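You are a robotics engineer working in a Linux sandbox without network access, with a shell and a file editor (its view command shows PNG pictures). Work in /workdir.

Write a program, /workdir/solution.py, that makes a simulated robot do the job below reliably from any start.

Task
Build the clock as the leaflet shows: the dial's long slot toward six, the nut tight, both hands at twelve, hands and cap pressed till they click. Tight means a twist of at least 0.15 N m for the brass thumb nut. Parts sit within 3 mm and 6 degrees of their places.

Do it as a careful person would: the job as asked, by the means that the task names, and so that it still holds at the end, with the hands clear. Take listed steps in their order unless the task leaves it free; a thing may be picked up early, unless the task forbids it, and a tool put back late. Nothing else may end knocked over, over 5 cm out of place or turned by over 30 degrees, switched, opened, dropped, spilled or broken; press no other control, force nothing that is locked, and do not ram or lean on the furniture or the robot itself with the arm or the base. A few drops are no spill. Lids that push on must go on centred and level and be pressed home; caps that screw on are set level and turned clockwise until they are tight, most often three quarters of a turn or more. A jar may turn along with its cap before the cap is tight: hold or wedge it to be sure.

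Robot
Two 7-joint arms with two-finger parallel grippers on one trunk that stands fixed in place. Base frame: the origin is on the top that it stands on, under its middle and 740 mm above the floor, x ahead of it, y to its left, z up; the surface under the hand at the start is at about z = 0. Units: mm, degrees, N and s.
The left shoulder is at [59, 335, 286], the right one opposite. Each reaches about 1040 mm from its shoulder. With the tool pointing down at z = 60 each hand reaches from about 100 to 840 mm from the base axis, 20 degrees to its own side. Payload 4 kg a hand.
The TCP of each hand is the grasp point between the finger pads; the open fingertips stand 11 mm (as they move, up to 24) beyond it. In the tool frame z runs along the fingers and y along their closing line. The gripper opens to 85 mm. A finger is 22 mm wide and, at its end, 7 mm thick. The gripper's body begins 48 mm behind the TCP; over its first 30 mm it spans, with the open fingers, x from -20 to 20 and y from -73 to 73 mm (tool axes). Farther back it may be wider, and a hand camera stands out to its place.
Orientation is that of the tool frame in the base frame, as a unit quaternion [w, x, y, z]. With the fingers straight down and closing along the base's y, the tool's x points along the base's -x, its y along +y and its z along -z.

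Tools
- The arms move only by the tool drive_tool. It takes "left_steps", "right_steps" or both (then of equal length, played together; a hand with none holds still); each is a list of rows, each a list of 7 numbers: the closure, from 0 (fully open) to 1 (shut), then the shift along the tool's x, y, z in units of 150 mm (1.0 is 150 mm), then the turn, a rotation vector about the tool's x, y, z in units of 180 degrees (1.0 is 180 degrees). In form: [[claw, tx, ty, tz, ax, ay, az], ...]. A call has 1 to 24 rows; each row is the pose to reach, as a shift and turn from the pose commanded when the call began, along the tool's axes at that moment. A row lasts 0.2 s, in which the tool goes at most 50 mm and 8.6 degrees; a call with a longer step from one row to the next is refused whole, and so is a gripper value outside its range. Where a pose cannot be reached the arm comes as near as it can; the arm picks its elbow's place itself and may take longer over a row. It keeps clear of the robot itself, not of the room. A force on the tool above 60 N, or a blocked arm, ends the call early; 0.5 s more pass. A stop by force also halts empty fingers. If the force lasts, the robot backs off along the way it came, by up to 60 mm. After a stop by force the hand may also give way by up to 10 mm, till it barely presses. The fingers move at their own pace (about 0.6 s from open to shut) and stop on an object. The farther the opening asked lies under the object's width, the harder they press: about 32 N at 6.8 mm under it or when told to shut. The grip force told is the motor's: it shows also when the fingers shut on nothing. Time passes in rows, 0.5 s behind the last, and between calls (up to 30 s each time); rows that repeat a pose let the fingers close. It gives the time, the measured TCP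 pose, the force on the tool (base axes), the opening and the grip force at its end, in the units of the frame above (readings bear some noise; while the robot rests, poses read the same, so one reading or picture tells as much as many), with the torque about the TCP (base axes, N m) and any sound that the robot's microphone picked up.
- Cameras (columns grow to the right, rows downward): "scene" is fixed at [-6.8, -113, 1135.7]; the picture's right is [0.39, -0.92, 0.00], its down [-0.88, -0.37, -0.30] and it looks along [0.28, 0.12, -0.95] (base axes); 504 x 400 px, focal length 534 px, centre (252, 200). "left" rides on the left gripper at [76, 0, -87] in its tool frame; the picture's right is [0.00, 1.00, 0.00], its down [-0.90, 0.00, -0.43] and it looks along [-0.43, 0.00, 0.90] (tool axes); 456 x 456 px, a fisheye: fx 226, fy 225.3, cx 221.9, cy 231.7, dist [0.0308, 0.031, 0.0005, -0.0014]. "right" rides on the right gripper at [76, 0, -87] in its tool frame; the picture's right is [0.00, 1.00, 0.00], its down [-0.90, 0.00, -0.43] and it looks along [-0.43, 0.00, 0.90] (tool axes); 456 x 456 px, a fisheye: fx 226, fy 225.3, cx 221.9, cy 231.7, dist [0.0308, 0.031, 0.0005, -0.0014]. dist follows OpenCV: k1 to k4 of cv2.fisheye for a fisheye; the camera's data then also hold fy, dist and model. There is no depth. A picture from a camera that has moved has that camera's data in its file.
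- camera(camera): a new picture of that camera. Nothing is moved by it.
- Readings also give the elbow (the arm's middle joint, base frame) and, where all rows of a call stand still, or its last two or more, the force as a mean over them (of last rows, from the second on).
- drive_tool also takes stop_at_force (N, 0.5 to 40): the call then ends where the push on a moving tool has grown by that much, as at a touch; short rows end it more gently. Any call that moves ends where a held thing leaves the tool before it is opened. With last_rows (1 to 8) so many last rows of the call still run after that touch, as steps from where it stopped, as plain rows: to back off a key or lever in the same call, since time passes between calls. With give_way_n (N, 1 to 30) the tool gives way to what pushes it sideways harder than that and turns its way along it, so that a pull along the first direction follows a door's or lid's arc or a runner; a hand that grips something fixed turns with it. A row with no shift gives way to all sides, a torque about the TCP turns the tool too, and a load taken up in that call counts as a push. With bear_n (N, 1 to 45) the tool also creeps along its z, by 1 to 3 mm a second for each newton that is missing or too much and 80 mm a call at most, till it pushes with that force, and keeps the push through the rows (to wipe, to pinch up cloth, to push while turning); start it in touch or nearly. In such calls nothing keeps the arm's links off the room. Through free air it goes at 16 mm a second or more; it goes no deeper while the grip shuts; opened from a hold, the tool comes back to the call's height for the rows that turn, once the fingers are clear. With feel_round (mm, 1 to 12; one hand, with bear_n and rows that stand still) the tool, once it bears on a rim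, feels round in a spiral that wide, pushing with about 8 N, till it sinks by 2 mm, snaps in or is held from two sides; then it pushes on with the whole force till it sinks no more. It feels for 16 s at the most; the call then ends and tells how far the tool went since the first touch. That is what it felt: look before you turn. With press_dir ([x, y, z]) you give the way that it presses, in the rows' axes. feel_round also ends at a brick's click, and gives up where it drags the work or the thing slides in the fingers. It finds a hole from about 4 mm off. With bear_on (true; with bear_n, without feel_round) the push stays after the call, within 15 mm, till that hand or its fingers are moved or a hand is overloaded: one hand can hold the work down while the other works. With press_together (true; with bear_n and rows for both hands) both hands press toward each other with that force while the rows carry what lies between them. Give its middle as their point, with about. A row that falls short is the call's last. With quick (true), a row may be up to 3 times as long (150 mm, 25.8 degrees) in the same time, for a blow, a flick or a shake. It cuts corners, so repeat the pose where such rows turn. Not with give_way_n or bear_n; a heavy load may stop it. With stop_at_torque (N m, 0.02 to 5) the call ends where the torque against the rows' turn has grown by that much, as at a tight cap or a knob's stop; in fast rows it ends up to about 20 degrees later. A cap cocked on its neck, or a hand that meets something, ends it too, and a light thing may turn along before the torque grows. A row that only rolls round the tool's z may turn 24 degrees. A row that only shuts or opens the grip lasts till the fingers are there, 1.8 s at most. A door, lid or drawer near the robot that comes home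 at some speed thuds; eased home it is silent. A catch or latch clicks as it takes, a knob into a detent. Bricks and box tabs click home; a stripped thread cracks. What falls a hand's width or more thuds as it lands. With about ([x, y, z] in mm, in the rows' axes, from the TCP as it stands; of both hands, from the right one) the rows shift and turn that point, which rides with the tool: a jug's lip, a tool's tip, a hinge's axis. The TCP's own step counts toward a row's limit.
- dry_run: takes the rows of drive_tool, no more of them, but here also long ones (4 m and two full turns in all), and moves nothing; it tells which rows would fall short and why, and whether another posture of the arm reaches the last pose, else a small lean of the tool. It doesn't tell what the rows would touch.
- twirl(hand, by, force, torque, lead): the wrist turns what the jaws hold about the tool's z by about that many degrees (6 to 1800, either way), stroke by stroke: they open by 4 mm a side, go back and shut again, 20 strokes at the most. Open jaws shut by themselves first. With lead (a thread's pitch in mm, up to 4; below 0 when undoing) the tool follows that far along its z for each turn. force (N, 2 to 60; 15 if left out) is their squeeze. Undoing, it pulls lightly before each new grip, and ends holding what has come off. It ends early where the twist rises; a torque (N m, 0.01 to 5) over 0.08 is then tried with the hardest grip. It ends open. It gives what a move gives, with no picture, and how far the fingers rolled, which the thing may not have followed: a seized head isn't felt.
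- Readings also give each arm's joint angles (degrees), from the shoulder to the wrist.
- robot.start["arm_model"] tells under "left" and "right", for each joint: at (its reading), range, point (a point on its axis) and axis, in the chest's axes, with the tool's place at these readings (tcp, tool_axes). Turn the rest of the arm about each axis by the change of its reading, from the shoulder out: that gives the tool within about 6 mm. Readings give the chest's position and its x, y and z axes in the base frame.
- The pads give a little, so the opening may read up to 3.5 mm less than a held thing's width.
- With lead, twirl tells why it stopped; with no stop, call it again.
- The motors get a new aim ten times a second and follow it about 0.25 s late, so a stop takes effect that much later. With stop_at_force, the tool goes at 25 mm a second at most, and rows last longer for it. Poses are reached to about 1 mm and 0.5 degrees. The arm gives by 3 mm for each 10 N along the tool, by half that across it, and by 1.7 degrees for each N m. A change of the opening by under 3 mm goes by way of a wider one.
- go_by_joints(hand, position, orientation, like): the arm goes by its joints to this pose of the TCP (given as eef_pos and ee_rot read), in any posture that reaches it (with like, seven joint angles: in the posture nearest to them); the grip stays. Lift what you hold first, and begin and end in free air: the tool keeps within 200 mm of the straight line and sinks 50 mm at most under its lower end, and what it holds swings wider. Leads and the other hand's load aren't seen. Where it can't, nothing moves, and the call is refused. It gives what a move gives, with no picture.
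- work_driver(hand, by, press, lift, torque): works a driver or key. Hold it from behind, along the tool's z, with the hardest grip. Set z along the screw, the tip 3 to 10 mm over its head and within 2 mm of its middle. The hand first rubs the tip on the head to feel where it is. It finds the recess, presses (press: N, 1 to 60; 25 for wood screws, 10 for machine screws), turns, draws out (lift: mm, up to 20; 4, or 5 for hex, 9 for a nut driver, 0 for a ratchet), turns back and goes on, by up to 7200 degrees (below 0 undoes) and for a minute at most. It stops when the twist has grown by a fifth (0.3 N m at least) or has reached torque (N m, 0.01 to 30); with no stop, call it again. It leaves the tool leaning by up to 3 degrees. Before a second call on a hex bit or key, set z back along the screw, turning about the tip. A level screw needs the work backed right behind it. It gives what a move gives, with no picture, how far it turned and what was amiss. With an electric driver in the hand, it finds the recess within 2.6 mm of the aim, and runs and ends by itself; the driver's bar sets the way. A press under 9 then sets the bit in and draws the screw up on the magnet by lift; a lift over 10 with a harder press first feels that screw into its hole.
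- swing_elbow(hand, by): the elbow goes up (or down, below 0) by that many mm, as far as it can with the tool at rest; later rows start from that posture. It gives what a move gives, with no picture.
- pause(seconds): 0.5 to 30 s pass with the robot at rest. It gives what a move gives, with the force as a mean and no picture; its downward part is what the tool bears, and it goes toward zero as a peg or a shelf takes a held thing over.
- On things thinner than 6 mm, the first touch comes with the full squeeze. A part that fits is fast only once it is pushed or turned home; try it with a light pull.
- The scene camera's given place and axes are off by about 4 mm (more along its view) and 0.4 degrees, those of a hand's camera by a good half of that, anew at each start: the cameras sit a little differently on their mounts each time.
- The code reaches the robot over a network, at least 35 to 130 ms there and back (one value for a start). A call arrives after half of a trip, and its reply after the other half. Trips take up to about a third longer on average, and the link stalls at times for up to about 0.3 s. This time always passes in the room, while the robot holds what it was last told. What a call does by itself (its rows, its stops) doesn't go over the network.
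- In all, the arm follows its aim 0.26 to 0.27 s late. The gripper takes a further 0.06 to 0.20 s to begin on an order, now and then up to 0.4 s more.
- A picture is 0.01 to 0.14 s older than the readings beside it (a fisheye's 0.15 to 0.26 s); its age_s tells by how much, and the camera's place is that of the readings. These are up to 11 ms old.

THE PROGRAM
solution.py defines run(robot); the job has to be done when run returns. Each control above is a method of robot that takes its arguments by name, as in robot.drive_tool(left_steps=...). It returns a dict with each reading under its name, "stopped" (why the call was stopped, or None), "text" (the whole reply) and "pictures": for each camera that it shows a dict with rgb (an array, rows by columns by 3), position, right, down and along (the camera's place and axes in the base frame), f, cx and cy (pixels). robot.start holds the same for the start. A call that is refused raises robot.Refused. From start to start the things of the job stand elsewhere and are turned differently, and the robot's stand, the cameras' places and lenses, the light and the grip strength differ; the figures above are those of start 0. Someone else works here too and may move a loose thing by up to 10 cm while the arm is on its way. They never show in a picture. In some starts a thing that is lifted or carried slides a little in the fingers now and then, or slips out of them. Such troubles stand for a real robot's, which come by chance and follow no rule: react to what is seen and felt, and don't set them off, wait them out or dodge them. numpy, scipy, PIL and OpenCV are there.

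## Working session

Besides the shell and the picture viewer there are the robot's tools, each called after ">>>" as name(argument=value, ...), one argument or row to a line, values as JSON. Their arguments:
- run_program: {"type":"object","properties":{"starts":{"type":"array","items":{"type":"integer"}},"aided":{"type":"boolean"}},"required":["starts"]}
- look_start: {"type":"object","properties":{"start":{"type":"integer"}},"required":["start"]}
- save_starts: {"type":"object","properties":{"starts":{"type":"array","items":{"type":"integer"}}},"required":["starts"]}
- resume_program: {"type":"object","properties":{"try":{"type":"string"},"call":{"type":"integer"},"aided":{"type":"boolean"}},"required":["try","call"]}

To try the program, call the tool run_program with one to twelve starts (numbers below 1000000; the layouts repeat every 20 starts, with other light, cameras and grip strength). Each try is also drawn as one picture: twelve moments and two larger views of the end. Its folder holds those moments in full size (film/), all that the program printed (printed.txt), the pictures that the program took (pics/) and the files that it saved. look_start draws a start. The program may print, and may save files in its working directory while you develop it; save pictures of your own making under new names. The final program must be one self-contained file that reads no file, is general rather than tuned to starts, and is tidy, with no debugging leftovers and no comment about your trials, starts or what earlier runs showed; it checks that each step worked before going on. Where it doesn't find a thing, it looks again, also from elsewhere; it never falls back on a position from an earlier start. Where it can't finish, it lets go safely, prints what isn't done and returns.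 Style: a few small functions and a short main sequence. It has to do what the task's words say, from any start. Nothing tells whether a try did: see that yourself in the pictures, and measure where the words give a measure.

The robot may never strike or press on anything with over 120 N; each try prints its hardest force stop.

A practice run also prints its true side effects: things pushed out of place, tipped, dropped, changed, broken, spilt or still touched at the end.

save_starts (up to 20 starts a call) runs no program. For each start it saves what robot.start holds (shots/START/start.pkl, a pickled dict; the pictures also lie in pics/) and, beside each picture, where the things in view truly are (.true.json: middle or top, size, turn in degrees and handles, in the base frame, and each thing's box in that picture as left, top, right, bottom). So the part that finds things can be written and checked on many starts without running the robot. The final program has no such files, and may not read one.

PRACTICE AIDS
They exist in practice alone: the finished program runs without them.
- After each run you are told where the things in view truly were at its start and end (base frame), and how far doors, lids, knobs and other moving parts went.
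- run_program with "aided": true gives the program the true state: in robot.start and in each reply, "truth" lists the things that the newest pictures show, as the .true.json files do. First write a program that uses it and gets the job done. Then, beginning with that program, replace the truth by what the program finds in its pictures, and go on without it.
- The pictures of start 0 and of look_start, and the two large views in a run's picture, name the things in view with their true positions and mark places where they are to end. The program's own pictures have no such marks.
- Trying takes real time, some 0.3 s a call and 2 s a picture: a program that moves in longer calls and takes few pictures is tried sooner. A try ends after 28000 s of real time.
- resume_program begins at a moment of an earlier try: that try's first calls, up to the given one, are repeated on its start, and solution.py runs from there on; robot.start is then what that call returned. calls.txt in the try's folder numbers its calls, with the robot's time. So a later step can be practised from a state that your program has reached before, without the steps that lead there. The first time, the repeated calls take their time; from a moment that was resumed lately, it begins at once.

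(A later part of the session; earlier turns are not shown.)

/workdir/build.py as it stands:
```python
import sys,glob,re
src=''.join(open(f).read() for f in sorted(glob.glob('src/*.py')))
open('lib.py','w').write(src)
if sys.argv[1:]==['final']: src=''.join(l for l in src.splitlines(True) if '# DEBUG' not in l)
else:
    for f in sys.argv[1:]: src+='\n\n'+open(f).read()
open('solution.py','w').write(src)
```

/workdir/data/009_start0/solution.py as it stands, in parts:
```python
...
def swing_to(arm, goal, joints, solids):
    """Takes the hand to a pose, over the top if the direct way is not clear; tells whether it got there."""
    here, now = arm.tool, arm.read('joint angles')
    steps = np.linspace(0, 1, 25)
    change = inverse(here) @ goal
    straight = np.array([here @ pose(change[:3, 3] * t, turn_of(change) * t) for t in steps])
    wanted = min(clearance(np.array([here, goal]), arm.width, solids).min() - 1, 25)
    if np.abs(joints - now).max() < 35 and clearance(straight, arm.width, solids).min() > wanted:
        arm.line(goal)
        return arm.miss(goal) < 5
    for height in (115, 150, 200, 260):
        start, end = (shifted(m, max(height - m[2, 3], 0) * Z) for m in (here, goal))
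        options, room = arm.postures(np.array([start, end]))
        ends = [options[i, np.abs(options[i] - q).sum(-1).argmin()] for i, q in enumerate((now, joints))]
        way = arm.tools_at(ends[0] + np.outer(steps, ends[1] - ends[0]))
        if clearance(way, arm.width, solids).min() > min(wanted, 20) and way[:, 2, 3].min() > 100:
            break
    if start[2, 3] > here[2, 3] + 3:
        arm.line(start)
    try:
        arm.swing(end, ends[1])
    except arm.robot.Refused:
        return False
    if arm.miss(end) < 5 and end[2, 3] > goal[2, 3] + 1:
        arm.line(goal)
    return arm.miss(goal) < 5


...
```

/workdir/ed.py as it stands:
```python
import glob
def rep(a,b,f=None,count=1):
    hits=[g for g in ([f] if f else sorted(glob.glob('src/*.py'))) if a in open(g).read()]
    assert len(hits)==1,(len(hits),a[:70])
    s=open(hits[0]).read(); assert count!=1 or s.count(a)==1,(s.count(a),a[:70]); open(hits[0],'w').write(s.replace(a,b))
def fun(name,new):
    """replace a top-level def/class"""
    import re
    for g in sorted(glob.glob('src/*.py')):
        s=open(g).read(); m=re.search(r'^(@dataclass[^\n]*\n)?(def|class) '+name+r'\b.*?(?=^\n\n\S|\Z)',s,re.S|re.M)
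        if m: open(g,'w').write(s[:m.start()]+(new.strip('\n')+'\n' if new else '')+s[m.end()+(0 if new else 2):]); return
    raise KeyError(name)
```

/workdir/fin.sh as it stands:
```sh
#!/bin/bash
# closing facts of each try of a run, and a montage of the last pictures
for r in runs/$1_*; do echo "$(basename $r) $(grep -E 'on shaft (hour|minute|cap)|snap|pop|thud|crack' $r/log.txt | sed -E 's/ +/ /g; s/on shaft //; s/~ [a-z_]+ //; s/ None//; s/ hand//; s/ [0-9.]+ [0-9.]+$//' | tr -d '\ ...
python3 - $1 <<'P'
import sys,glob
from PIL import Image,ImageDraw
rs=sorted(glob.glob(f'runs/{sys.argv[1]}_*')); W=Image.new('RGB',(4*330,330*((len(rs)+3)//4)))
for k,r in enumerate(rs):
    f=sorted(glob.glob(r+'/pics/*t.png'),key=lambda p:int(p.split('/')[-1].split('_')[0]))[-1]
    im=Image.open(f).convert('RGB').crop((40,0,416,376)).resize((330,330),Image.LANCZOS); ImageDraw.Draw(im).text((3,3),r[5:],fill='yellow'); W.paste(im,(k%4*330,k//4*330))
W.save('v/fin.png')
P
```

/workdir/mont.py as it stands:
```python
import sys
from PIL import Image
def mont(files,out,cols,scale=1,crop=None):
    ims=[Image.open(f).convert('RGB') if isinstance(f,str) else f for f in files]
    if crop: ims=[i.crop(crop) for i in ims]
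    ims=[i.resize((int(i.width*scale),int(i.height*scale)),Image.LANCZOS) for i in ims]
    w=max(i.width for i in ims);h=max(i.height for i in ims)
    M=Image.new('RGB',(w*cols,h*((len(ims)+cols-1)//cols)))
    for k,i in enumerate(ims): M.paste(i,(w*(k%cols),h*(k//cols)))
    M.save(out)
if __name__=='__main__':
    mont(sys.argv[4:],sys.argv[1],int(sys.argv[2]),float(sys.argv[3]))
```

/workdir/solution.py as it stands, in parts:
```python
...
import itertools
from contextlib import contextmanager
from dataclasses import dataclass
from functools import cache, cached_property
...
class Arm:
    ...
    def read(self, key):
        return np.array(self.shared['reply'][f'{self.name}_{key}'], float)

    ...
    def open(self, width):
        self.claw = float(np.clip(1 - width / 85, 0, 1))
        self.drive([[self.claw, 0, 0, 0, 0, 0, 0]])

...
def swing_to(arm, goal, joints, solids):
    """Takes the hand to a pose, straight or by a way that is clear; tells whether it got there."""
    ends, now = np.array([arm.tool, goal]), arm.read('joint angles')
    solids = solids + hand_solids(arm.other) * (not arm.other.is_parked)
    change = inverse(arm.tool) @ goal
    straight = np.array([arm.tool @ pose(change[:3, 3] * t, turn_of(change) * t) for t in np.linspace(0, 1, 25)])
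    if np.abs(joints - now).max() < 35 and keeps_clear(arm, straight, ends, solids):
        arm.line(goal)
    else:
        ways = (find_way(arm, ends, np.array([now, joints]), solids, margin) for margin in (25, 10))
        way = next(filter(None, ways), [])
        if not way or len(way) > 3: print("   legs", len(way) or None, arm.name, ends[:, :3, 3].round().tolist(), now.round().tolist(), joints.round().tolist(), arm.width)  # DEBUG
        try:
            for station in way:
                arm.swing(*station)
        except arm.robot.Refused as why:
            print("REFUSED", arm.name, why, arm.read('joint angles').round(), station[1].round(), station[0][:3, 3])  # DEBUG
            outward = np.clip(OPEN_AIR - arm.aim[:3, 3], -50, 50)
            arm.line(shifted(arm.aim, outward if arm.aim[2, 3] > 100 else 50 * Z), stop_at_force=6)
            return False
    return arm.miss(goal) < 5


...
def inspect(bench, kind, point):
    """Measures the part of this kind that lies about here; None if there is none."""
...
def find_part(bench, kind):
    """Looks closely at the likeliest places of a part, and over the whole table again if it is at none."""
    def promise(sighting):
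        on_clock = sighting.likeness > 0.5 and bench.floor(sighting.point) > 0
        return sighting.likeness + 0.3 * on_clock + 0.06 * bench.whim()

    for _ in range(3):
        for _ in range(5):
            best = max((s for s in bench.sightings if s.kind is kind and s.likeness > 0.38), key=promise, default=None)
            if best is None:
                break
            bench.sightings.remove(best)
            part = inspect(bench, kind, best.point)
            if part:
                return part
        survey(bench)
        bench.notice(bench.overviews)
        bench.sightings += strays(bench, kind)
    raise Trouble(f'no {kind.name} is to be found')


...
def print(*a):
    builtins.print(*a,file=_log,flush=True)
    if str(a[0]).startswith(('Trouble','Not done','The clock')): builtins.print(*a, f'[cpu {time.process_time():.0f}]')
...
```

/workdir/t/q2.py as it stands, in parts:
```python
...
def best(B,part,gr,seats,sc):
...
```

```bash
cd /workdir && cat > /tmp/e.py <<'E'
exec(open('ed.py').read())
rep("from contextlib import contextmanager\n","from contextlib import contextmanager, suppress\n")
rep("""            part = inspect(bench, kind, best.point)
            if part:
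                return part
""","""            with suppress(Trouble):
                if part := inspect(bench, kind, best.point):
                    return part
""")
E
python3 -c "exec(open('/tmp/e.py').read())" && python3 build.py final && python3 - <<'P'
import ast,re
s=open('solution.py').read(); t=ast.parse(s)
print(len(s.splitlines()),'lines; longest',max(map(len,s.splitlines())),'DEBUG' in s, [l.strip() for l in s.splitlines() if 'print(' in l], [l for l in s.splitlines() if re.search(r'(?<![.\w])open\(|truth|pickle',l)])
names=[n.name for n in ast.walk(t) if isinstance(n,(ast.FunctionDef,ast.ClassDef))]+[x.id for n in t.body if isinstance(n,ast.Assign) for tg in n.targets for x in ast.walk(tg) if isinstance(x,ast.Name)]
print('unused',[n for n in names if len(re.findall(r'\b'+n+r'\b',s))<2])
print([l for l in s.splitlines() if '#' in l and not l.startswith('# ---')])
P
grep -n -A8 "except arm.robot.Refused" solution.py; grep -n "held, _\|_, scores" solution.py; python3 -c "import sys;print(sys.version)"; python3 -c "import solution" && echo ok
```

```text
2204 lines; longest 120 False ["print(f'Trouble: {trouble}.')", "print('Not done: ' + ', '.join(step[0] for step in left) + '.' if left else 'The clock is built.')"] ['    def open(self, width):']
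unused ['run', '__post_init__']
[]
512:        except arm.robot.Refused as why:
513-            outward = np.clip(OPEN_AIR - arm.aim[:3, 3], -50, 50)
514-            arm.line(shifted(arm.aim, outward if arm.aim[2, 3] > 100 else 50 * Z), stop_at_force=6)
515-            return False
516-    return arm.miss(goal) < 5
517-
518-
519-def go(arm, routes, costs, solids):
520-    """Takes the hand to the start of the cheapest route that it can follow; returns that route's index."""
1796:        held, _ = fit_pose(views, dial_outline, above @ grip, (5, 5, 1, 1, 1, 5), reaches=(6, 4, 2, 1.5))
2052:    _, scores = match(kind, [view], apply(seat, kind.centre), seat[None], 3, 0)
3.13.15 (main, Aug  5 2026, 12:25:43) [GCC 15.3.0]
ok
```

```bash
cd /workdir && cat > /tmp/e.py <<'E'
exec(open('ed.py').read())
rep("except arm.robot.Refused as why:","except arm.robot.Refused:")
rep('print("REFUSED", arm.name, why, ','print("REFUSED", arm.name, ')
E
python3 -c "exec(open('/tmp/e.py').read())" && python3 build.py final && python3 - <<'P'
import ast,builtins
s=open('solution.py').read(); t=ast.parse(s)
for f in ast.walk(t):
    if isinstance(f,ast.FunctionDef):
        st={n.id for n in ast.walk(f) if isinstance(n,ast.Name) and isinstance(n.ctx,ast.Store)}|{a.arg for a in f.args.args}
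        ld={n.id for n in ast.walk(f) if isinstance(n,ast.Name) and isinstance(n.ctx,ast.Load)}
        u=st-ld-{'_','self'}
        if u: print(f.name,u)
import solution
allst={n.id for n in ast.walk(t) if isinstance(n,ast.Name) and isinstance(n.ctx,ast.Store)}|{a.arg for n in ast.walk(t) if isinstance(n,ast.arguments) for a in n.args+[x for x in (n.vararg,n.kwarg) if x]}|{n.name for n in ast.walk(t) if isinstance(n,(ast.FunctionDef,ast.ExceptHandler))}
print('undefined',{n.id for n in ast.walk(t) if isinstance(n,ast.Name)}-allst-set(dir(solution))-set(dir(builtins)))
P
md5sum solution.py; cp solution.py final_0715.py
```

```text
match {'score'}
dial_outline {'view', 'at'}
undefined set()
78ac22fa96a1eea712f710268fc9da1f  solution.py
```

>>> run_program(
  starts=[180,181,182,183,184,185,186,187,188,189],
)

```text
start 180: the program ran to its end; ended at 1500 s after 704 calls; force stops 0; side effects: none; picture: runs/074_start180/film.png
truly, at the start (base frame, mm): oak clock back middle [266.0, -74.0, 33.0], turned -98.0 degrees; orange glass bead middle [374.0, 393.0, 10.0], turned -69.0 degrees; green glass bead middle [416.0, 334.0, 10.0], turned 152.0 degrees; green glass bead middle [120.0, 146.0, 10.0], turned 112.0 degrees; blue glass bead middle [445.0, 139.0, 19.0], turned -90.0 degrees; green glass bead middle [209.0, 229.0, 10.0], turned 162.0 degrees; green glass bead middle [486.0, 57.0, 10.0], turned 160.0 degrees; blue glass bead middle [387.0, 271.0, 19.0], turned -90.0 degrees; green glass bead middle [208.0, 138.0, 10.0], turned 48.0 degrees; green glass bead middle [307.0, 329.0, 10.0], turned -13.0 degrees; blue glass bead middle [193.0, 288.0, 10.0], turned 42.0 degrees; green glass bead middle [247.0, 332.0, 10.0], turned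 88.0 degrees; green glass bead middle [288.0, 391.0, 10.0], turned 4.0 degrees; sand dollar dial middle [413.0, -395.0, 38.0], turned -90.0 degrees; brass thumb nut middle [429.0, -253.0, 17.0], turned 113.0 degrees; short hour hand middle [363.0, -539.0, 3.0], turned 39.0 degrees
truly, at the end (base frame, mm): oak clock back middle [266.0, -74.0, 33.0], turned -98.0 degrees; orange glass bead middle [353.0, -87.0, 25.0], turned -122.0 degrees; green glass bead middle [175.0, -10.0, 25.0], turned 8.0 degrees; green glass bead middle [290.0, -164.0, 25.0], turned 134.0 degrees; blue glass bead middle [238.0, -170.0, 25.0], turned 82.0 degrees; green glass bead middle [332.0, -134.0, 25.0], turned -72.0 degrees; green glass bead middle [217.0, 21.0, 25.0], turned -89.0 degrees; blue glass bead middle [155.0, -57.0, 25.0], turned 67.0 degrees; green glass bead middle [191.0, -150.0, 25.0], turned -35.0 degrees; green glass bead middle [316.0, 6.0, 25.0], turned 129.0 degrees; blue glass bead middle [268.0, 26.0, 25.0], turned -41.0 degrees; green glass bead middle [160.0, -108.0, 25.0], turned -175.0 degrees; green glass bead middle [347.0, -35.0, 25.0], turned 10.0 degrees; sand dollar dial middle [253.0, -73.0, 36.0], turned -99.0 degrees; brass thumb nut middle [253.0, -72.0, 42.0], turned 129.0 degrees; short hour hand middle [274.0, -75.0, 51.0], turned -98.0 degrees
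Trouble: the hour hand is not in the fingers.
The clock is built.

start 181: the program ran to its end; ended at 1341 s after 673 calls; force stops 0; side effects: none; picture: runs/074_start181/film.png
truly, at the start (base frame, mm): oak clock back middle [364.0, -130.0, 33.0], turned -90.0 degrees; orange glass bead middle [281.0, 268.0, 10.0], turned -90.0 degrees; green glass bead middle [386.0, 330.0, 10.0], turned -101.0 degrees; green glass bead middle [502.0, 50.0, 10.0], turned 97.0 degrees; blue glass bead middle [290.0, 22.0, 10.0], turned 100.0 degrees; green glass bead middle [445.0, 299.0, 10.0], turned -24.0 degrees; green glass bead middle [487.0, 228.0, 10.0], turned -174.0 degrees; blue glass bead middle [493.0, 127.0, 10.0], turned 166.0 degrees; green glass bead middle [189.0, 117.0, 10.0], turned -33.0 degrees; green glass bead middle [398.0, 23.0, 10.0], turned 55.0 degrees; blue glass bead middle [332.0, 310.0, 10.0], turned -69.0 degrees; green glass bead middle [228.0, 144.0, 10.0], turned -100.0 degrees; green glass bead middle [260.0, 349.0, 10.0], turned 73.0 degrees; sand dollar dial middle [395.0, -438.0, 38.0], turned -92.0 degrees; brass thumb nut middle [368.0, -314.0, 17.0], turned -153.0 degrees; short hour hand middle [229.0, -595.0, 3.0], turned -55.0 degrees
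truly, at the end (base frame, mm): oak clock back middle [362.0, -130.0, 33.0], turned -91.0 degrees; orange glass bead middle [450.0, -131.0, 25.0], turned -166.0 degrees; green glass bead middle [298.0, -214.0, 25.0], turned 92.0 degrees; green glass bead middle [397.0, -217.0, 25.0], turned 52.0 degrees; blue glass bead middle [249.0, -126.0, 25.0], turned -8.0 degrees; green glass bead middle [402.0, -44.0, 25.0], turned -176.0 degrees; green glass bead middle [437.0, -82.0, 25.0], turned -144.0 degrees; blue glass bead middle [352.0, -29.0, 25.0], turned -107.0 degrees; green glass bead middle [264.0, -77.0, 25.0], turned -140.0 degrees; green glass bead middle [435.0, -181.0, 25.0], turned -67.0 degrees; blue glass bead middle [347.0, -229.0, 25.0], turned -160.0 degrees; green glass bead middle [302.0, -41.0, 25.0], turned -162.0 degrees; green glass bead middle [262.0, -177.0, 25.0], turned 161.0 degrees; sand dollar dial middle [349.0, -130.0, 36.0], turned -92.0 degrees; brass thumb nut middle [349.0, -129.0, 42.0], turned -151.0 degrees; short hour hand middle [370.0, -130.0, 51.0], turned -91.0 degrees
The clock is built.

start 182: the program ran to its end; ended at 1451 s after 692 calls; force stops 0; side effects: none; picture: runs/074_start182/film.png
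truly, at the start (base frame, mm): oak clock back middle [281.0, -96.0, 33.0], turned 95.0 degrees; orange glass bead middle [117.0, 194.0, 10.0], turned 146.0 degrees; green glass bead middle [313.0, 79.0, 10.0], turned 105.0 degrees; green glass bead middle [240.0, 331.0, 10.0], turned 58.0 degrees; blue glass bead middle [187.0, 78.0, 9.0], turned 173.0 degrees; green glass bead middle [406.0, 87.0, 10.0], turned -146.0 degrees; green glass bead middle [167.0, 146.0, 10.0], turned -88.0 degrees; blue glass bead middle [395.0, 371.0, 10.0], turned 89.0 degrees; green glass bead middle [368.0, 333.0, 10.0], turned -171.0 degrees; green glass bead middle [198.0, 329.0, 10.0], turned -37.0 degrees; blue glass bead middle [324.0, 350.0, 10.0], turned 169.0 degrees; green glass bead middle [165.0, 283.0, 10.0], turned 154.0 degrees; green glass bead middle [365.0, 68.0, 10.0], turned -3.0 degrees; sand dollar dial middle [363.0, -395.0, 38.0], turned -90.0 degrees; brass thumb nut middle [301.0, -296.0, 17.0], turned -28.0 degrees; short hour hand middle [239.0, -445.0, 15.0], turned 93.0 degrees
truly, at the end (base frame, mm): oak clock back middle [281.0, -95.0, 33.0], turned 95.0 degrees; orange glass bead middle [194.0, -103.0, 25.0], turned -165.0 degrees; green glass bead middle [212.0, -151.0, 25.0], turned -131.0 degrees; green glass bead middle [203.0, -52.0, 25.0], turned -57.0 degrees; blue glass bead middle [303.0, -193.0, 25.0], turned 102.0 degrees; green glass bead middle [350.0, -177.0, 25.0], turned -156.0 degrees; green glass bead middle [374.0, -37.0, 25.0], turned 127.0 degrees; blue glass bead middle [284.0, 5.0, 25.0], turned -148.0 degrees; green glass bead middle [236.0, -13.0, 25.0], turned -135.0 degrees; green glass bead middle [385.0, -137.0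, 25.0], turned -152.0 degrees; blue glass bead middle [394.0, -85.0, 25.0], turned 36.0 degrees; green glass bead middle [335.0, -4.0, 25.0], turned 54.0 degrees; green glass bead middle [251.0, -185.0, 25.0], turned 76.0 degrees; sand dollar dial middle [293.0, -94.0, 36.0], turned 94.0 degrees; brass thumb nut middle [293.0, -94.0, 42.0], turned -94.0 degrees; short hour hand middle [272.0, -96.0, 51.0], turned 95.0 degrees
The clock is built.

start 183: the program ran to its end; ended at 1396 s after 714 calls; force stops 0; side effects: none; picture: runs/074_start183/film.png
truly, at the start (base frame, mm): oak clock back middle [364.0, -130.0, 33.0], turned -90.0 degrees; orange glass bead middle [285.0, 20.0, 10.0], turned 171.0 degrees; green glass bead middle [211.0, 302.0, 10.0], turned 0.0 degrees; green glass bead middle [402.0, 289.0, 10.0], turned -163.0 degrees; blue glass bead middle [298.0, 297.0, 10.0], turned -129.0 degrees; green glass bead middle [493.0, 83.0, 10.0], turned 169.0 degrees; green glass bead middle [482.0, 46.0, 10.0], turned -18.0 degrees; blue glass bead middle [387.0, 155.0, 19.0], turned 113.0 degrees; green glass bead middle [139.0, 97.0, 10.0], turned -29.0 degrees; green glass bead middle [347.0, 309.0, 10.0], turned 102.0 degrees; blue glass bead middle [430.0, 39.0, 10.0], turned 26.0 degrees; green glass bead middle [175.0, -102.0, 10.0], turned 9.0 degrees; green glass bead middle [178.0, -36.0, 10.0], turned -46.0 degrees; sand dollar dial middle [415.0, -437.0, 38.0], turned -89.0 degrees; brass thumb nut middle [354.0, -319.0, 17.0], turned 67.0 degrees; short hour hand middle [140.0, -456.0, 3.0], turned -47.0 degrees
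truly, at the end (base frame, mm): oak clock back middle [365.0, -130.0, 33.0], turned -90.0 degrees; orange glass bead middle [453.0, -130.0, 25.0], turned 3.0 degrees; green glass bead middle [303.0, -218.0, 25.0], turned 60.0 degrees; green glass bead middle [302.0, -45.0, 25.0], turned -132.0 degrees; blue glass bead middle [353.0, -230.0, 25.0], turned -68.0 degrees; green glass bead middle [266.0, -81.0, 25.0], turned -41.0 degrees; green glass bead middle [438.0, -80.0, 25.0], turned 27.0 degrees; blue glass bead middle [252.0, -131.0, 25.0], turned 55.0 degrees; green glass bead middle [267.0, -181.0, 25.0], turned -138.0 degrees; green glass bead middle [401.0, -44.0, 25.0], turned -138.0 degrees; blue glass bead middle [351.0, -31.0, 25.0], turned -155.0 degrees; green glass bead middle [439.0, -180.0, 25.0], turned -125.0 degrees; green glass bead middle [402.0, -216.0, 25.0], turned -110.0 degrees; sand dollar dial middle [352.0, -130.0, 36.0], turned -90.0 degrees; brass thumb nut middle [352.0, -130.0, 42.0], turned 118.0 degrees; short hour hand middle [373.0, -130.0, 51.0], turned -89.0 degrees
Trouble: the orange bead is not in the fingers.
The clock is built.

start 184: the program ran to its end; ended at 1395 s after 694 calls; force stops 0; side effects: none; picture: runs/074_start184/film.png
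truly, at the start (base frame, mm): oak clock back middle [314.0, -80.0, 33.0], turned -90.0 degrees; orange glass bead middle [138.0, 174.0, 10.0], turned 95.0 degrees; green glass bead middle [182.0, 75.0, 10.0], turned 146.0 degrees; green glass bead middle [95.0, -120.0, 10.0], turned 4.0 degrees; blue glass bead middle [169.0, 180.0, 9.0], turned 97.0 degrees; green glass bead middle [358.0, 74.0, 10.0], turned -65.0 degrees; green glass bead middle [137.0, 301.0, 10.0], turned 138.0 degrees; blue glass bead middle [359.0, 382.0, 10.0], turned -68.0 degrees; green glass bead middle [240.0, 331.0, 10.0], turned -124.0 degrees; green glass bead middle [299.0, 330.0, 10.0], turned -84.0 degrees; blue glass bead middle [144.0, 246.0, 10.0], turned 47.0 degrees; green glass bead middle [427.0, 73.0, 10.0], turned 118.0 degrees; green glass bead middle [115.0, 91.0, 10.0], turned 14.0 degrees; sand dollar dial middle [370.0, -376.0, 38.0], turned -90.0 degrees; brass thumb nut middle [323.0, -263.0, 17.0], turned -112.0 degrees; short hour hand middle [194.0, -511.0, 3.0], turned 99.0 degrees
truly, at the end (base frame, mm): oak clock back middle [314.0, -79.0, 33.0], turned -91.0 degrees; orange glass bead middle [401.0, -80.0, 25.0], turned -115.0 degrees; green glass bead middle [387.0, -129.0, 25.0], turned 101.0 degrees; green glass bead middle [215.0, -28.0, 25.0], turned 34.0 degrees; blue glass bead middle [303.0, 21.0, 25.0], turned -129.0 degrees; green glass bead middle [215.0, -127.0, 25.0], turned 39.0 degrees; green glass bead middle [388.0, -29.0, 25.0], turned 2.0 degrees; blue glass bead middle [201.0, -77.0, 25.0], turned 81.0 degrees; green glass bead middle [352.0, 7.0, 25.0], turned -154.0 degrees; green glass bead middle [253.0, 9.0, 25.0], turned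 -54.0 degrees; blue glass bead middle [301.0, -179.0, 25.0], turned 166.0 degrees; green glass bead middle [250.0, -165.0, 25.0], turned 163.0 degrees; green glass bead middle [350.0, -166.0, 25.0], turned -62.0 degrees; sand dollar dial middle [301.0, -79.0, 36.0], turned -92.0 degrees; brass thumb nut middle [302.0, -79.0, 42.0], turned -94.0 degrees; short hour hand middle [323.0, -79.0, 51.0], turned -91.0 degrees
The clock is built.

start 185: the program ran to its end; ended at 1471 s after 733 calls; force stops 0; side effects: none; picture: runs/074_start185/film.png
truly, at the start (base frame, mm): oak clock back middle [314.0, -46.0, 33.0], turned -90.0 degrees; orange glass bead middle [141.0, 257.0, 10.0], turned 162.0 degrees; green glass bead middle [266.0, 383.0, 10.0], turned 86.0 degrees; green glass bead middle [152.0, 307.0, 10.0], turned -87.0 degrees; blue glass bead middle [468.0, 160.0, 9.0], turned -109.0 degrees; green glass bead middle [154.0, 373.0, 10.0], turned -138.0 degrees; green glass bead middle [362.0, 442.0, 10.0], turned 63.0 degrees; blue glass bead middle [417.0, 398.0, 10.0], turned 68.0 degrees; green glass bead middle [369.0, 387.0, 10.0], turned -175.0 degrees; green glass bead middle [141.0, 136.0, 10.0], turned -57.0 degrees; blue glass bead middle [275.0, 120.0, 10.0], turned 93.0 degrees; green glass bead middle [146.0, 73.0, 10.0], turned -81.0 degrees; green glass bead middle [159.0, 198.0, 10.0], turned -90.0 degrees; sand dollar dial middle [363.0, -345.0, 38.0], turned -90.0 degrees; brass thumb nut middle [292.0, -259.0, 17.0], turned 22.0 degrees; short hour hand middle [250.0, -396.0, 15.0], turned -164.0 degrees
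truly, at the end (base frame, mm): oak clock back middle [257.0, -45.0, 33.0], turned -90.0 degrees; orange glass bead middle [345.0, -46.0, 25.0], turned 42.0 degrees; green glass bead middle [158.0, 5.0, 25.0], turned -125.0 degrees; green glass bead middle [194.0, -131.0, 25.0], turned -27.0 degrees; blue glass bead middle [245.0, 55.0, 25.0], turned -28.0 degrees; green glass bead middle [158.0, -94.0, 25.0], turned 71.0 degrees; green glass bead middle [196.0, 42.0, 25.0], turned -86.0 degrees; blue glass bead middle [144.0, -45.0, 25.0], turned -122.0 degrees; green glass bead middle [295.0, 42.0, 25.0], turned -86.0 degrees; green glass bead middle [332.0, 5.0, 25.0], turned -73.0 degrees; blue glass bead middle [244.0, -144.0, 25.0], turned -26.0 degrees; green glass bead middle [331.0, -95.0, 25.0], turned -51.0 degrees; green glass bead middle [294.0, -132.0, 25.0], turned -150.0 degrees; sand dollar dial middle [244.0, -45.0, 36.0], turned -92.0 degrees; brass thumb nut middle [245.0, -45.0, 42.0], turned -35.0 degrees; short hour hand middle [266.0, -45.0, 51.0], turned -91.0 degrees
The clock is built.

start 186: the program ran to its end; ended at 1737 s after 876 calls; force stops 0; side effects: none; picture: runs/074_start186/film.png
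truly, at the start (base frame, mm): oak clock back middle [264.0, -130.0, 33.0], turned -90.0 degrees; orange glass bead middle [97.0, 171.0, 10.0], turned 165.0 degrees; green glass bead middle [347.0, 292.0, 10.0], turned 4.0 degrees; green glass bead middle [88.0, 222.0, 10.0], turned -158.0 degrees; blue glass bead middle [310.0, 25.0, 10.0], turned 37.0 degrees; green glass bead middle [76.0, 52.0, 10.0], turned -1.0 degrees; green glass bead middle [82.0, 102.0, 10.0], turned 142.0 degrees; blue glass bead middle [125.0, 126.0, 10.0], turned -165.0 degrees; green glass bead middle [170.0, 298.0, 10.0], turned 177.0 degrees; green glass bead middle [172.0, 222.0, 19.0], turned 104.0 degrees; blue glass bead middle [93.0, -144.0, 10.0], turned 79.0 degrees; green glass bead middle [-27.0, 224.0, 10.0], turned -145.0 degrees; green glass bead middle [396.0, 152.0, 10.0], turned -177.0 degrees; sand dollar dial middle [313.0, -445.0, 38.0], turned -90.0 degrees; brass thumb nut middle [369.0, -288.0, 11.0], turned 69.0 degrees; short hour hand middle [134.0, -567.0, 3.0], turned -139.0 degrees
truly, at the end (base frame, mm): oak clock back middle [261.0, -129.0, 33.0], turned -90.0 degrees; orange glass bead middle [349.0, -129.0, 25.0], turned -61.0 degrees; green glass bead middle [199.0, -42.0, 25.0], turned 109.0 degrees; green glass bead middle [199.0, -215.0, 25.0], turned -85.0 degrees; blue glass bead middle [249.0, -30.0, 25.0], turned -113.0 degrees; green glass bead middle [298.0, -216.0, 25.0], turned 58.0 degrees; green glass bead middle [334.0, -180.0, 25.0], turned -113.0 degrees; blue glass bead middle [149.0, -129.0, 25.0], turned -150.0 degrees; green glass bead middle [162.0, -79.0, 25.0], turned 178.0 degrees; green glass bead middle [162.0, -179.0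, 25.0], turned 163.0 degrees; blue glass bead middle [249.0, -230.0, 25.0], turned 20.0 degrees; green glass bead middle [299.0, -44.0, 25.0], turned 4.0 degrees; green glass bead middle [335.0, -79.0, 25.0], turned -147.0 degrees; sand dollar dial middle [248.0, -129.0, 36.0], turned -91.0 degrees; brass thumb nut middle [249.0, -129.0, 42.0], turned 44.0 degrees; short hour hand middle [270.0, -129.0, 51.0], turned -91.0 degrees
Trouble: the cap does not go over its shaft.
The clock is built.

start 187: the program ran to its end; ended at 1403 s after 684 calls; force stops 0; side effects: none; picture: runs/074_start187/film.png
truly, at the start (base frame, mm): oak clock back middle [364.0, -180.0, 33.0], turned -90.0 degrees; orange glass bead middle [399.0, 226.0, 10.0], turned -86.0 degrees; green glass bead middle [494.0, 242.0, 10.0], turned -143.0 degrees; green glass bead middle [453.0, 278.0, 10.0], turned 84.0 degrees; blue glass bead middle [202.0, -20.0, 10.0], turned -146.0 degrees; green glass bead middle [183.0, -169.0, 10.0], turned -50.0 degrees; green glass bead middle [309.0, -32.0, 10.0], turned -99.0 degrees; blue glass bead middle [254.0, 214.0, 10.0], turned -176.0 degrees; green glass bead middle [245.0, -21.0, 10.0], turned -105.0 degrees; green glass bead middle [188.0, 58.0, 10.0], turned 102.0 degrees; blue glass bead middle [362.0, 290.0, 10.0], turned 75.0 degrees; green glass bead middle [286.0, 252.0, 10.0], turned -129.0 degrees; green glass bead middle [183.0, -85.0, 10.0], turned 84.0 degrees; sand dollar dial middle [413.0, -495.0, 38.0], turned -90.0 degrees; brass thumb nut middle [472.0, -376.0, 17.0], turned -45.0 degrees; short hour hand middle [308.0, -595.0, 15.0], turned 180.0 degrees
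truly, at the end (base frame, mm): oak clock back middle [364.0, -182.0, 33.0], turned -90.0 degrees; orange glass bead middle [451.0, -182.0, 25.0], turned 5.0 degrees; green glass bead middle [437.0, -232.0, 25.0], turned 20.0 degrees; green glass bead middle [265.0, -132.0, 25.0], turned 8.0 degrees; blue glass bead middle [352.0, -282.0, 25.0], turned -40.0 degrees; green glass bead middle [265.0, -231.0, 25.0], turned -80.0 degrees; green glass bead middle [438.0, -131.0, 25.0], turned -159.0 degrees; blue glass bead middle [351.0, -82.0, 25.0], turned 169.0 degrees; green glass bead middle [302.0, -268.0, 25.0], turned -134.0 degrees; green glass bead middle [401.0, -95.0, 25.0], turned 57.0 degrees; blue glass bead middle [251.0, -182.0, 25.0], turned -134.0 degrees; green glass bead middle [302.0, -95.0, 25.0], turned -174.0 degrees; green glass bead middle [401.0, -268.0, 25.0], turned 174.0 degrees; sand dollar dial middle [351.0, -182.0, 36.0], turned -90.0 degrees; brass thumb nut middle [351.0, -182.0, 42.0], turned -17.0 degrees; short hour hand middle [372.0, -182.0, 51.0], turned -90.0 degrees
The clock is built.

start 188: the program ran to its end; ended at 2696 s after 1354 calls; force stops 0; side effects: none; picture: runs/074_start188/film.png
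truly, at the start (base frame, mm): oak clock back middle [261.0, -144.0, 33.0], turned -93.0 degrees; orange glass bead middle [240.0, 284.0, 9.0], turned 172.0 degrees; green glass bead middle [289.0, 283.0, 10.0], turned -111.0 degrees; green glass bead middle [270.0, 20.0, 9.0], turned -166.0 degrees; blue glass bead middle [406.0, 249.0, 9.0], turned 72.0 degrees; green glass bead middle [129.0, 226.0, 10.0], turned -9.0 degrees; green glass bead middle [-17.0, 175.0, 10.0], turned -58.0 degrees; blue glass bead middle [202.0, 21.0, 9.0], turned 170.0 degrees; green glass bead middle [275.0, 331.0, 10.0], turned 162.0 degrees; green glass bead middle [79.0, 72.0, 10.0], turned 172.0 degrees; blue glass bead middle [178.0, 337.0, 10.0], turned 9.0 degrees; green glass bead middle [155.0, 289.0, 10.0], turned 178.0 degrees; green glass bead middle [106.0, 17.0, 10.0], turned 3.0 degrees; sand dollar dial middle [313.0, -445.0, 38.0], turned -90.0 degrees; brass thumb nut middle [307.0, -353.0, 17.0], turned -4.0 degrees; short hour hand middle [196.0, -580.0, 3.0], turned -61.0 degrees
truly, at the end (base frame, mm): oak clock back middle [263.0, -146.0, 33.0], turned -94.0 degrees; orange glass bead middle [351.0, -151.0, 25.0], turned 51.0 degrees; green glass bead middle [341.0, -101.0, 25.0], turned 5.0 degrees; green glass bead middle [306.0, -62.0, 25.0], turned -2.0 degrees; blue glass bead middle [257.0, -46.0, 25.0], turned 19.0 degrees; green glass bead middle [206.0, -57.0, 25.0], turned -58.0 degrees; green glass bead middle [167.0, -91.0, 25.0], turned 119.0 degrees; blue glass bead middle [150.0, -139.0, 25.0], turned -95.0 degrees; green glass bead middle [195.0, -229.0, 25.0], turned -156.0 degrees; green glass bead middle [333.0, -201.0, 25.0],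 turned -101.0 degrees; blue glass bead middle [245.0, -245.0, 25.0], turned 109.0 degrees; green glass bead middle [161.0, -190.0, 25.0], turned -51.0 degrees; green glass bead middle [295.0, -235.0, 25.0], turned -45.0 degrees; sand dollar dial middle [250.0, -146.0, 36.0], turned -94.0 degrees; brass thumb nut middle [250.0, -145.0, 42.0], turned -29.0 degrees; short hour hand middle [271.0, -147.0, 51.0], turned -94.0 degrees
Trouble: the cap does not go over its shaft.
The clock is built.

start 189: the program ran to its end; ended at 1347 s after 708 calls; force stops 0; side effects: none; picture: runs/074_start189/film.png
truly, at the start (base frame, mm): oak clock back middle [364.0, -130.0, 33.0], turned -90.0 degrees; orange glass bead middle [197.0, 205.0, 10.0], turned -125.0 degrees; green glass bead middle [442.0, 46.0, 10.0], turned 55.0 degrees; green glass bead middle [176.0, -165.0, 10.0], turned -58.0 degrees; blue glass bead middle [254.0, 22.0, 10.0], turned -102.0 degrees; green glass bead middle [255.0, 278.0, 10.0], turned -17.0 degrees; green glass bead middle [167.0, 60.0, 10.0], turned -149.0 degrees; blue glass bead middle [351.0, 298.0, 10.0], turned 30.0 degrees; green glass bead middle [205.0, 90.0, 10.0], turned -179.0 degrees; green glass bead middle [482.0, 318.0, 10.0], turned 87.0 degrees; blue glass bead middle [298.0, 345.0, 10.0], turned -173.0 degrees; green glass bead middle [386.0, 34.0, 10.0], turned 80.0 degrees; green glass bead middle [412.0, 294.0, 10.0], turned 113.0 degrees; sand dollar dial middle [410.0, -460.0, 38.0], turned -93.0 degrees; brass thumb nut middle [383.0, -369.0, 17.0], turned 38.0 degrees; short hour hand middle [279.0, -488.0, 15.0], turned 171.0 degrees
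truly, at the end (base frame, mm): oak clock back middle [326.0, -116.0, 33.0], turned -89.0 degrees; orange glass bead middle [412.0, -114.0, 25.0], turned 41.0 degrees; green glass bead middle [398.0, -65.0, 25.0], turned -3.0 degrees; green glass bead middle [362.0, -30.0, 25.0], turned -11.0 degrees; blue glass bead middle [213.0, -118.0, 25.0], turned 154.0 degrees; green glass bead middle [364.0, -202.0, 25.0], turned 14.0 degrees; green glass bead middle [228.0, -168.0, 25.0], turned 152.0 degrees; blue glass bead middle [315.0, -216.0, 25.0], turned -29.0 degrees; green glass bead middle [264.0, -204.0, 25.0], turned -149.0 degrees; green glass bead middle [400.0, -165.0, 25.0], turned 42.0 degrees; blue glass bead middle [311.0, -17.0, 25.0], turned 84.0 degrees; green glass bead middle [262.0, -31.0, 25.0], turned 110.0 degrees; green glass bead middle [226.0, -67.0, 25.0], turned -5.0 degrees; sand dollar dial middle [313.0, -117.0, 36.0], turned -90.0 degrees; brass thumb nut middle [313.0, -117.0, 42.0], turned 51.0 degrees; short hour hand middle [334.0, -116.0, 51.0], turned -90.0 degrees
The clock is built.
```

```bash
cd /workdir && md5sum solution.py final_0715.py; bash fin.sh 074 2>/dev/null >/dev/null; ls runs/074_start188 runs/074_start188/film | head -30; ls runs/074_start188/pics | wc -l
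```

```text
78ac22fa96a1eea712f710268fc9da1f  solution.py
78ac22fa96a1eea712f710268fc9da1f  final_0715.py
runs/074_start188:
calls.txt
film
film.png
pics
printed.txt
solution.py

runs/074_start188/film:
00_0s.png
01_55s.png
02_135s.png
03_217s.png
04_334s.png
05_519s.png
06_894s.png
07_1108s.png
08_1364s.png
09_1677s.png
10_2219s.png
11_2696s.png
436
```

View /workdir/v/fin.png

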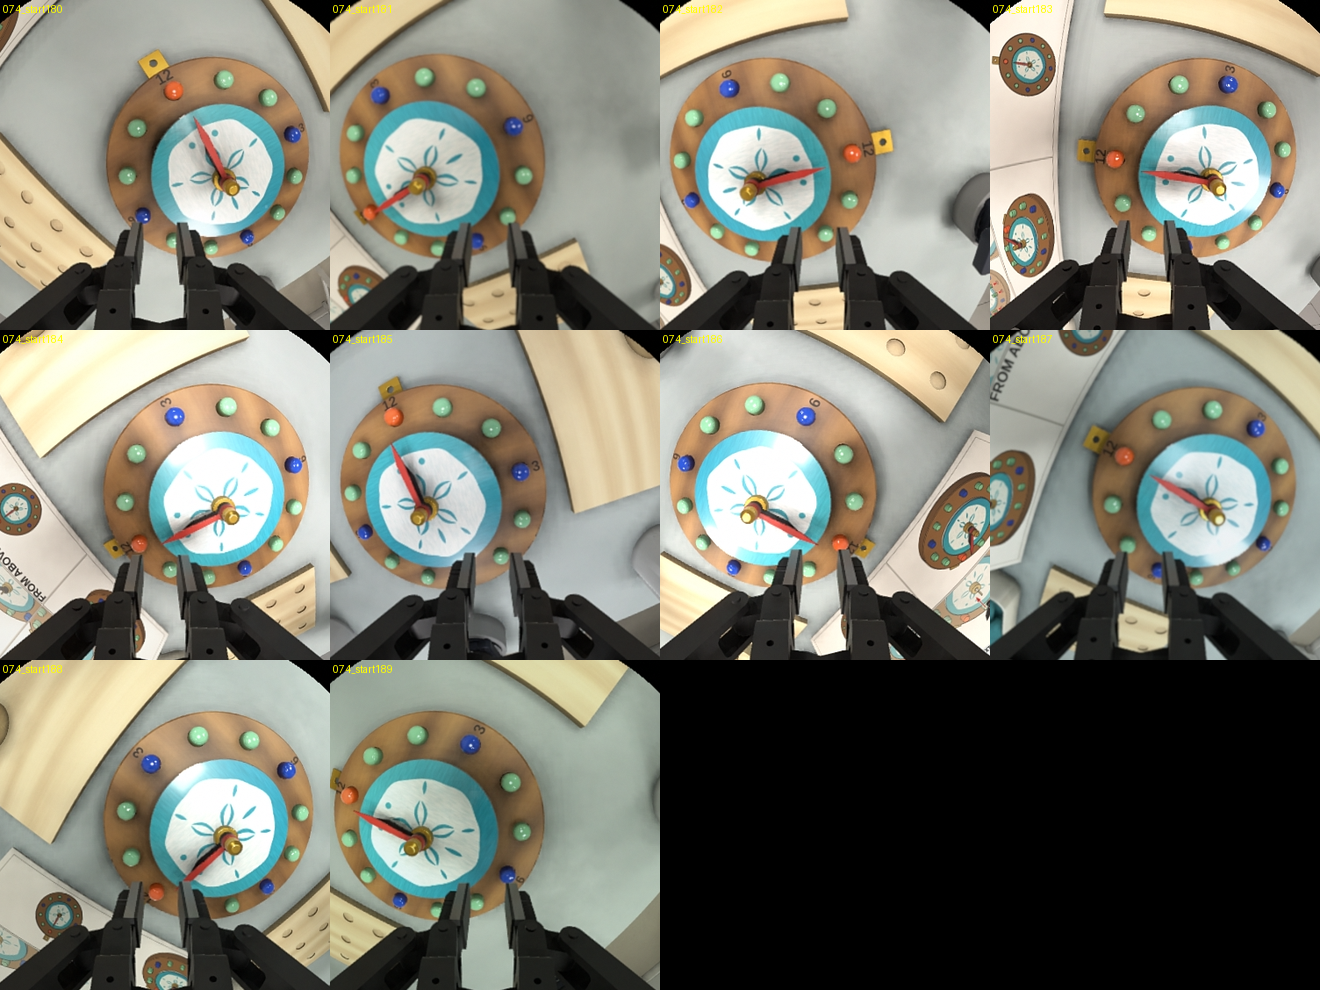

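View /workdir/runs/074_start188/film.png

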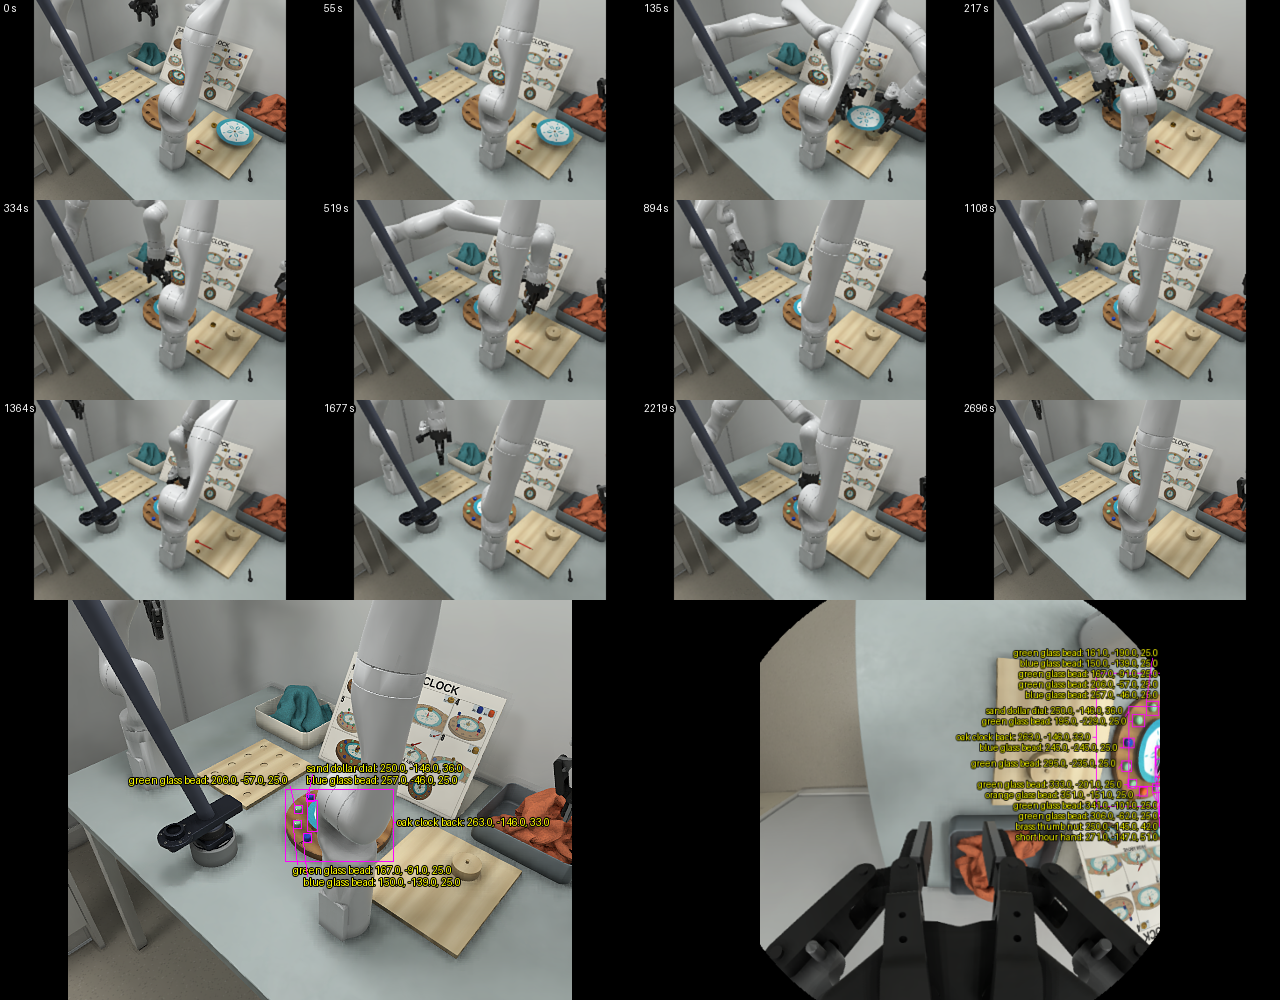

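```bash
cd /workdir && cat dd.py | head -60; ls runs/074_start188/pics | tail -4; cat runs/074_start188/pics/$(ls runs/074_start188/pics | grep json | tail -1) | head -c 700; echo; python3 - <<'P'
import glob,json
for s in (188,186):
    calls={int(l.split()[0]):float(l.split()[1]) for l in open(f'runs/074_start{s}/calls.txt') if l.split()[0].isdigit()}
    cams=[int(l.split()[0]) for l in open(f'runs/074_start{s}/calls.txt') if 'camera' in l]
    print(s,len(cams),len(glob.glob(f'runs/074_start{s}/pics/*.png')))
P
```

```text
import json,glob,numpy as np
from PIL import Image, ImageDraw
from lib import *
from mont import mont
np.set_printoptions(precision=2,suppress=True,linewidth=160)
CAMF=np.eye(4); CAMF[:3,3]=CAMERA; CAMF[:3,:3]=np.array([[0,1,0],[-.9026,0,-.4305],[-.4305,0,.9026]]).T
def loadpic(f,mount=None,width=85):
    c=json.load(open(f[:-4]+'.json')); c['rgb']=np.array(Image.open(f).convert('RGB'))
    g=colour_gains({'rgb':np.array(Image.open(sorted(glob.glob(f.rsplit('/',1)[0]+'/00*_'+f.split('_')[-1]))[0]).convert('RGB'))})
    v=View(c,g,np.zeros(6) if mount is None else mount,None,width); v.tool=v.given@inverse(CAMF); v.file=f; return v
def run9(s):
    d=f'data/009_start{s}'; log=json.load(open(d+'/log.json')); fs=sorted(glob.glob(d+'/pics/*.png'))[3:]
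    assert len(fs)==len(log)
    M={'left':np.zeros(6),'right':np.zeros(6)}; out=[]
    for f,l in zip(fs,log):
        v=loadpic(f,M[l[1]]); v.tag,v.arm,v.target,v.tool=l[0],l[1],np.array(l[3]),np.array(l[4]); v.width=85 if v.tag in('over','cal','dial') else 32; out.append(v)
    return out
def img(v): return Image.fromarray(np.clip(v.rgb if hasattr(v,'rgb') else v,0,255).astype(np.uint8))
def overlay(v,pts,scale=2,crop=None,col='red'):
    im=img(v); 
    if crop is None: crop=(0,0,im.width,im.height)
    im=im.crop(crop); im=im.resize((im.width*scale,im.height*scale),Image.BICUBIC); D=ImageDraw.Draw(im)
    for p,c in (pts if isinstance(pts,list) else [(pts,col)]):
        for x,y in np.reshape(p,(-1,2)):
            x=(x+.5-crop[0])*scale;y=(y+.5-crop[1])*scale; D.point([x,y],fill=c); D.point([x+1,y],fill=c)
    return im
def around(v,p,half):
    u=v.project(np.array(p,float)).round().astype(int); return (u[0]-half,u[1]-half,u[0]+half,u[1]+half)
import pickle
class Fake:
    def __init__(s,n):
        s.start=pickle.load(open(f'shots/{n}/start.pkl','rb'))
        s.sh={'reply':s.start}; s.L=Arm(s,'left',s.sh); s.R=Arm(s,'right',s.sh)
def truth(n):
    out={}
    for f in glob.glob(f'shots/{n}/pics/*.true.json'):
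        for t in [x for x in json.load(open(f)).values() if isinstance(x,list)][0]: out[(t['name'],tuple(t['centre']))]=t
    return list(out.values())
def tfind(T,key): return [t for t in T if key in t['name']][0]
def backof(T):
    t=tfind(T,'oak'); yaw=t['yaw']+90; return np.array([*t['centre'][:2],22])-12.5*heading(yaw),yaw
def calibrate(views,back): return fit_pose(views, back_outline, back, (*FLAT, 3, 3, 3, 0.25, 0.25, 0.1), reaches=(8, 6, 4, 2, 1.5))
def cal9(s):
    V=run9(s); out={}
    for arm in('left','right'):
        C=[v for v in V if v.arm==arm and v.tag=='cal']; B=[spot_back(v) for v in C]
        C=[v for v,b in zip(C,B) if b is not None and norm(b[:2,3]-B[-1][:2,3])<15]
        b,q=calibrate(C,B[-1]); b,m=turned_to_twelve(C,b); out[arm]=(b,q,m)
    return V,out
KD=dict(orange=ORANGE,blue=BLUE_BEAD,green=GREEN,nut=NUT,cap=CAP,hour=HOUR,minute=MINUTE)
def showfit(v,k,at,half=26,scale=4,near=None):
    if at is None: return overlay(v,[],scale,around(v,near,half))
    return overlay(v,[(v.project(apply(at,k.outline(v,at)[0])),'cyan')],scale,around(v,apply(at,(k.points.max(0)+k.points.min(0))/2),half))
import re
def views_of(d,width=30):
    M={a:np.array(eval(m)) for a,m in re.findall(r'cal (\w+) (\[[^\]]*\])',open(d+'/log.txt').read())}
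    V=[loadpic(f,M['left' if 'left' in f else 'right'],width) for f in sorted(glob.glob(d+'/pics/*.png'),key=lambda f:int(f.split('/')[-1].split('_')[0])) if 'scene' not in f]
    for v in V: v.n=int(v.file.split('/')[-1].split('_')[0])
    return V
def tri(obs):
988_right.json
988_right.png
990_right.json
990_right.png
{"position": [161.4, -360.5, 186.0], "right": [0.5873, 0.7659, -0.2614], "down": [0.8068, -0.5797, 0.1141], "along": [-0.0641, -0.278, -0.9585], "f": 226.0, "cx": 221.9, "cy": 231.7, "fy": 225.3, "dist": [0.0308, 0.031, 0.0005, -0.0014], "model": "fisheye", "age_s": 0.251}
188 215 218
186 128 131
```

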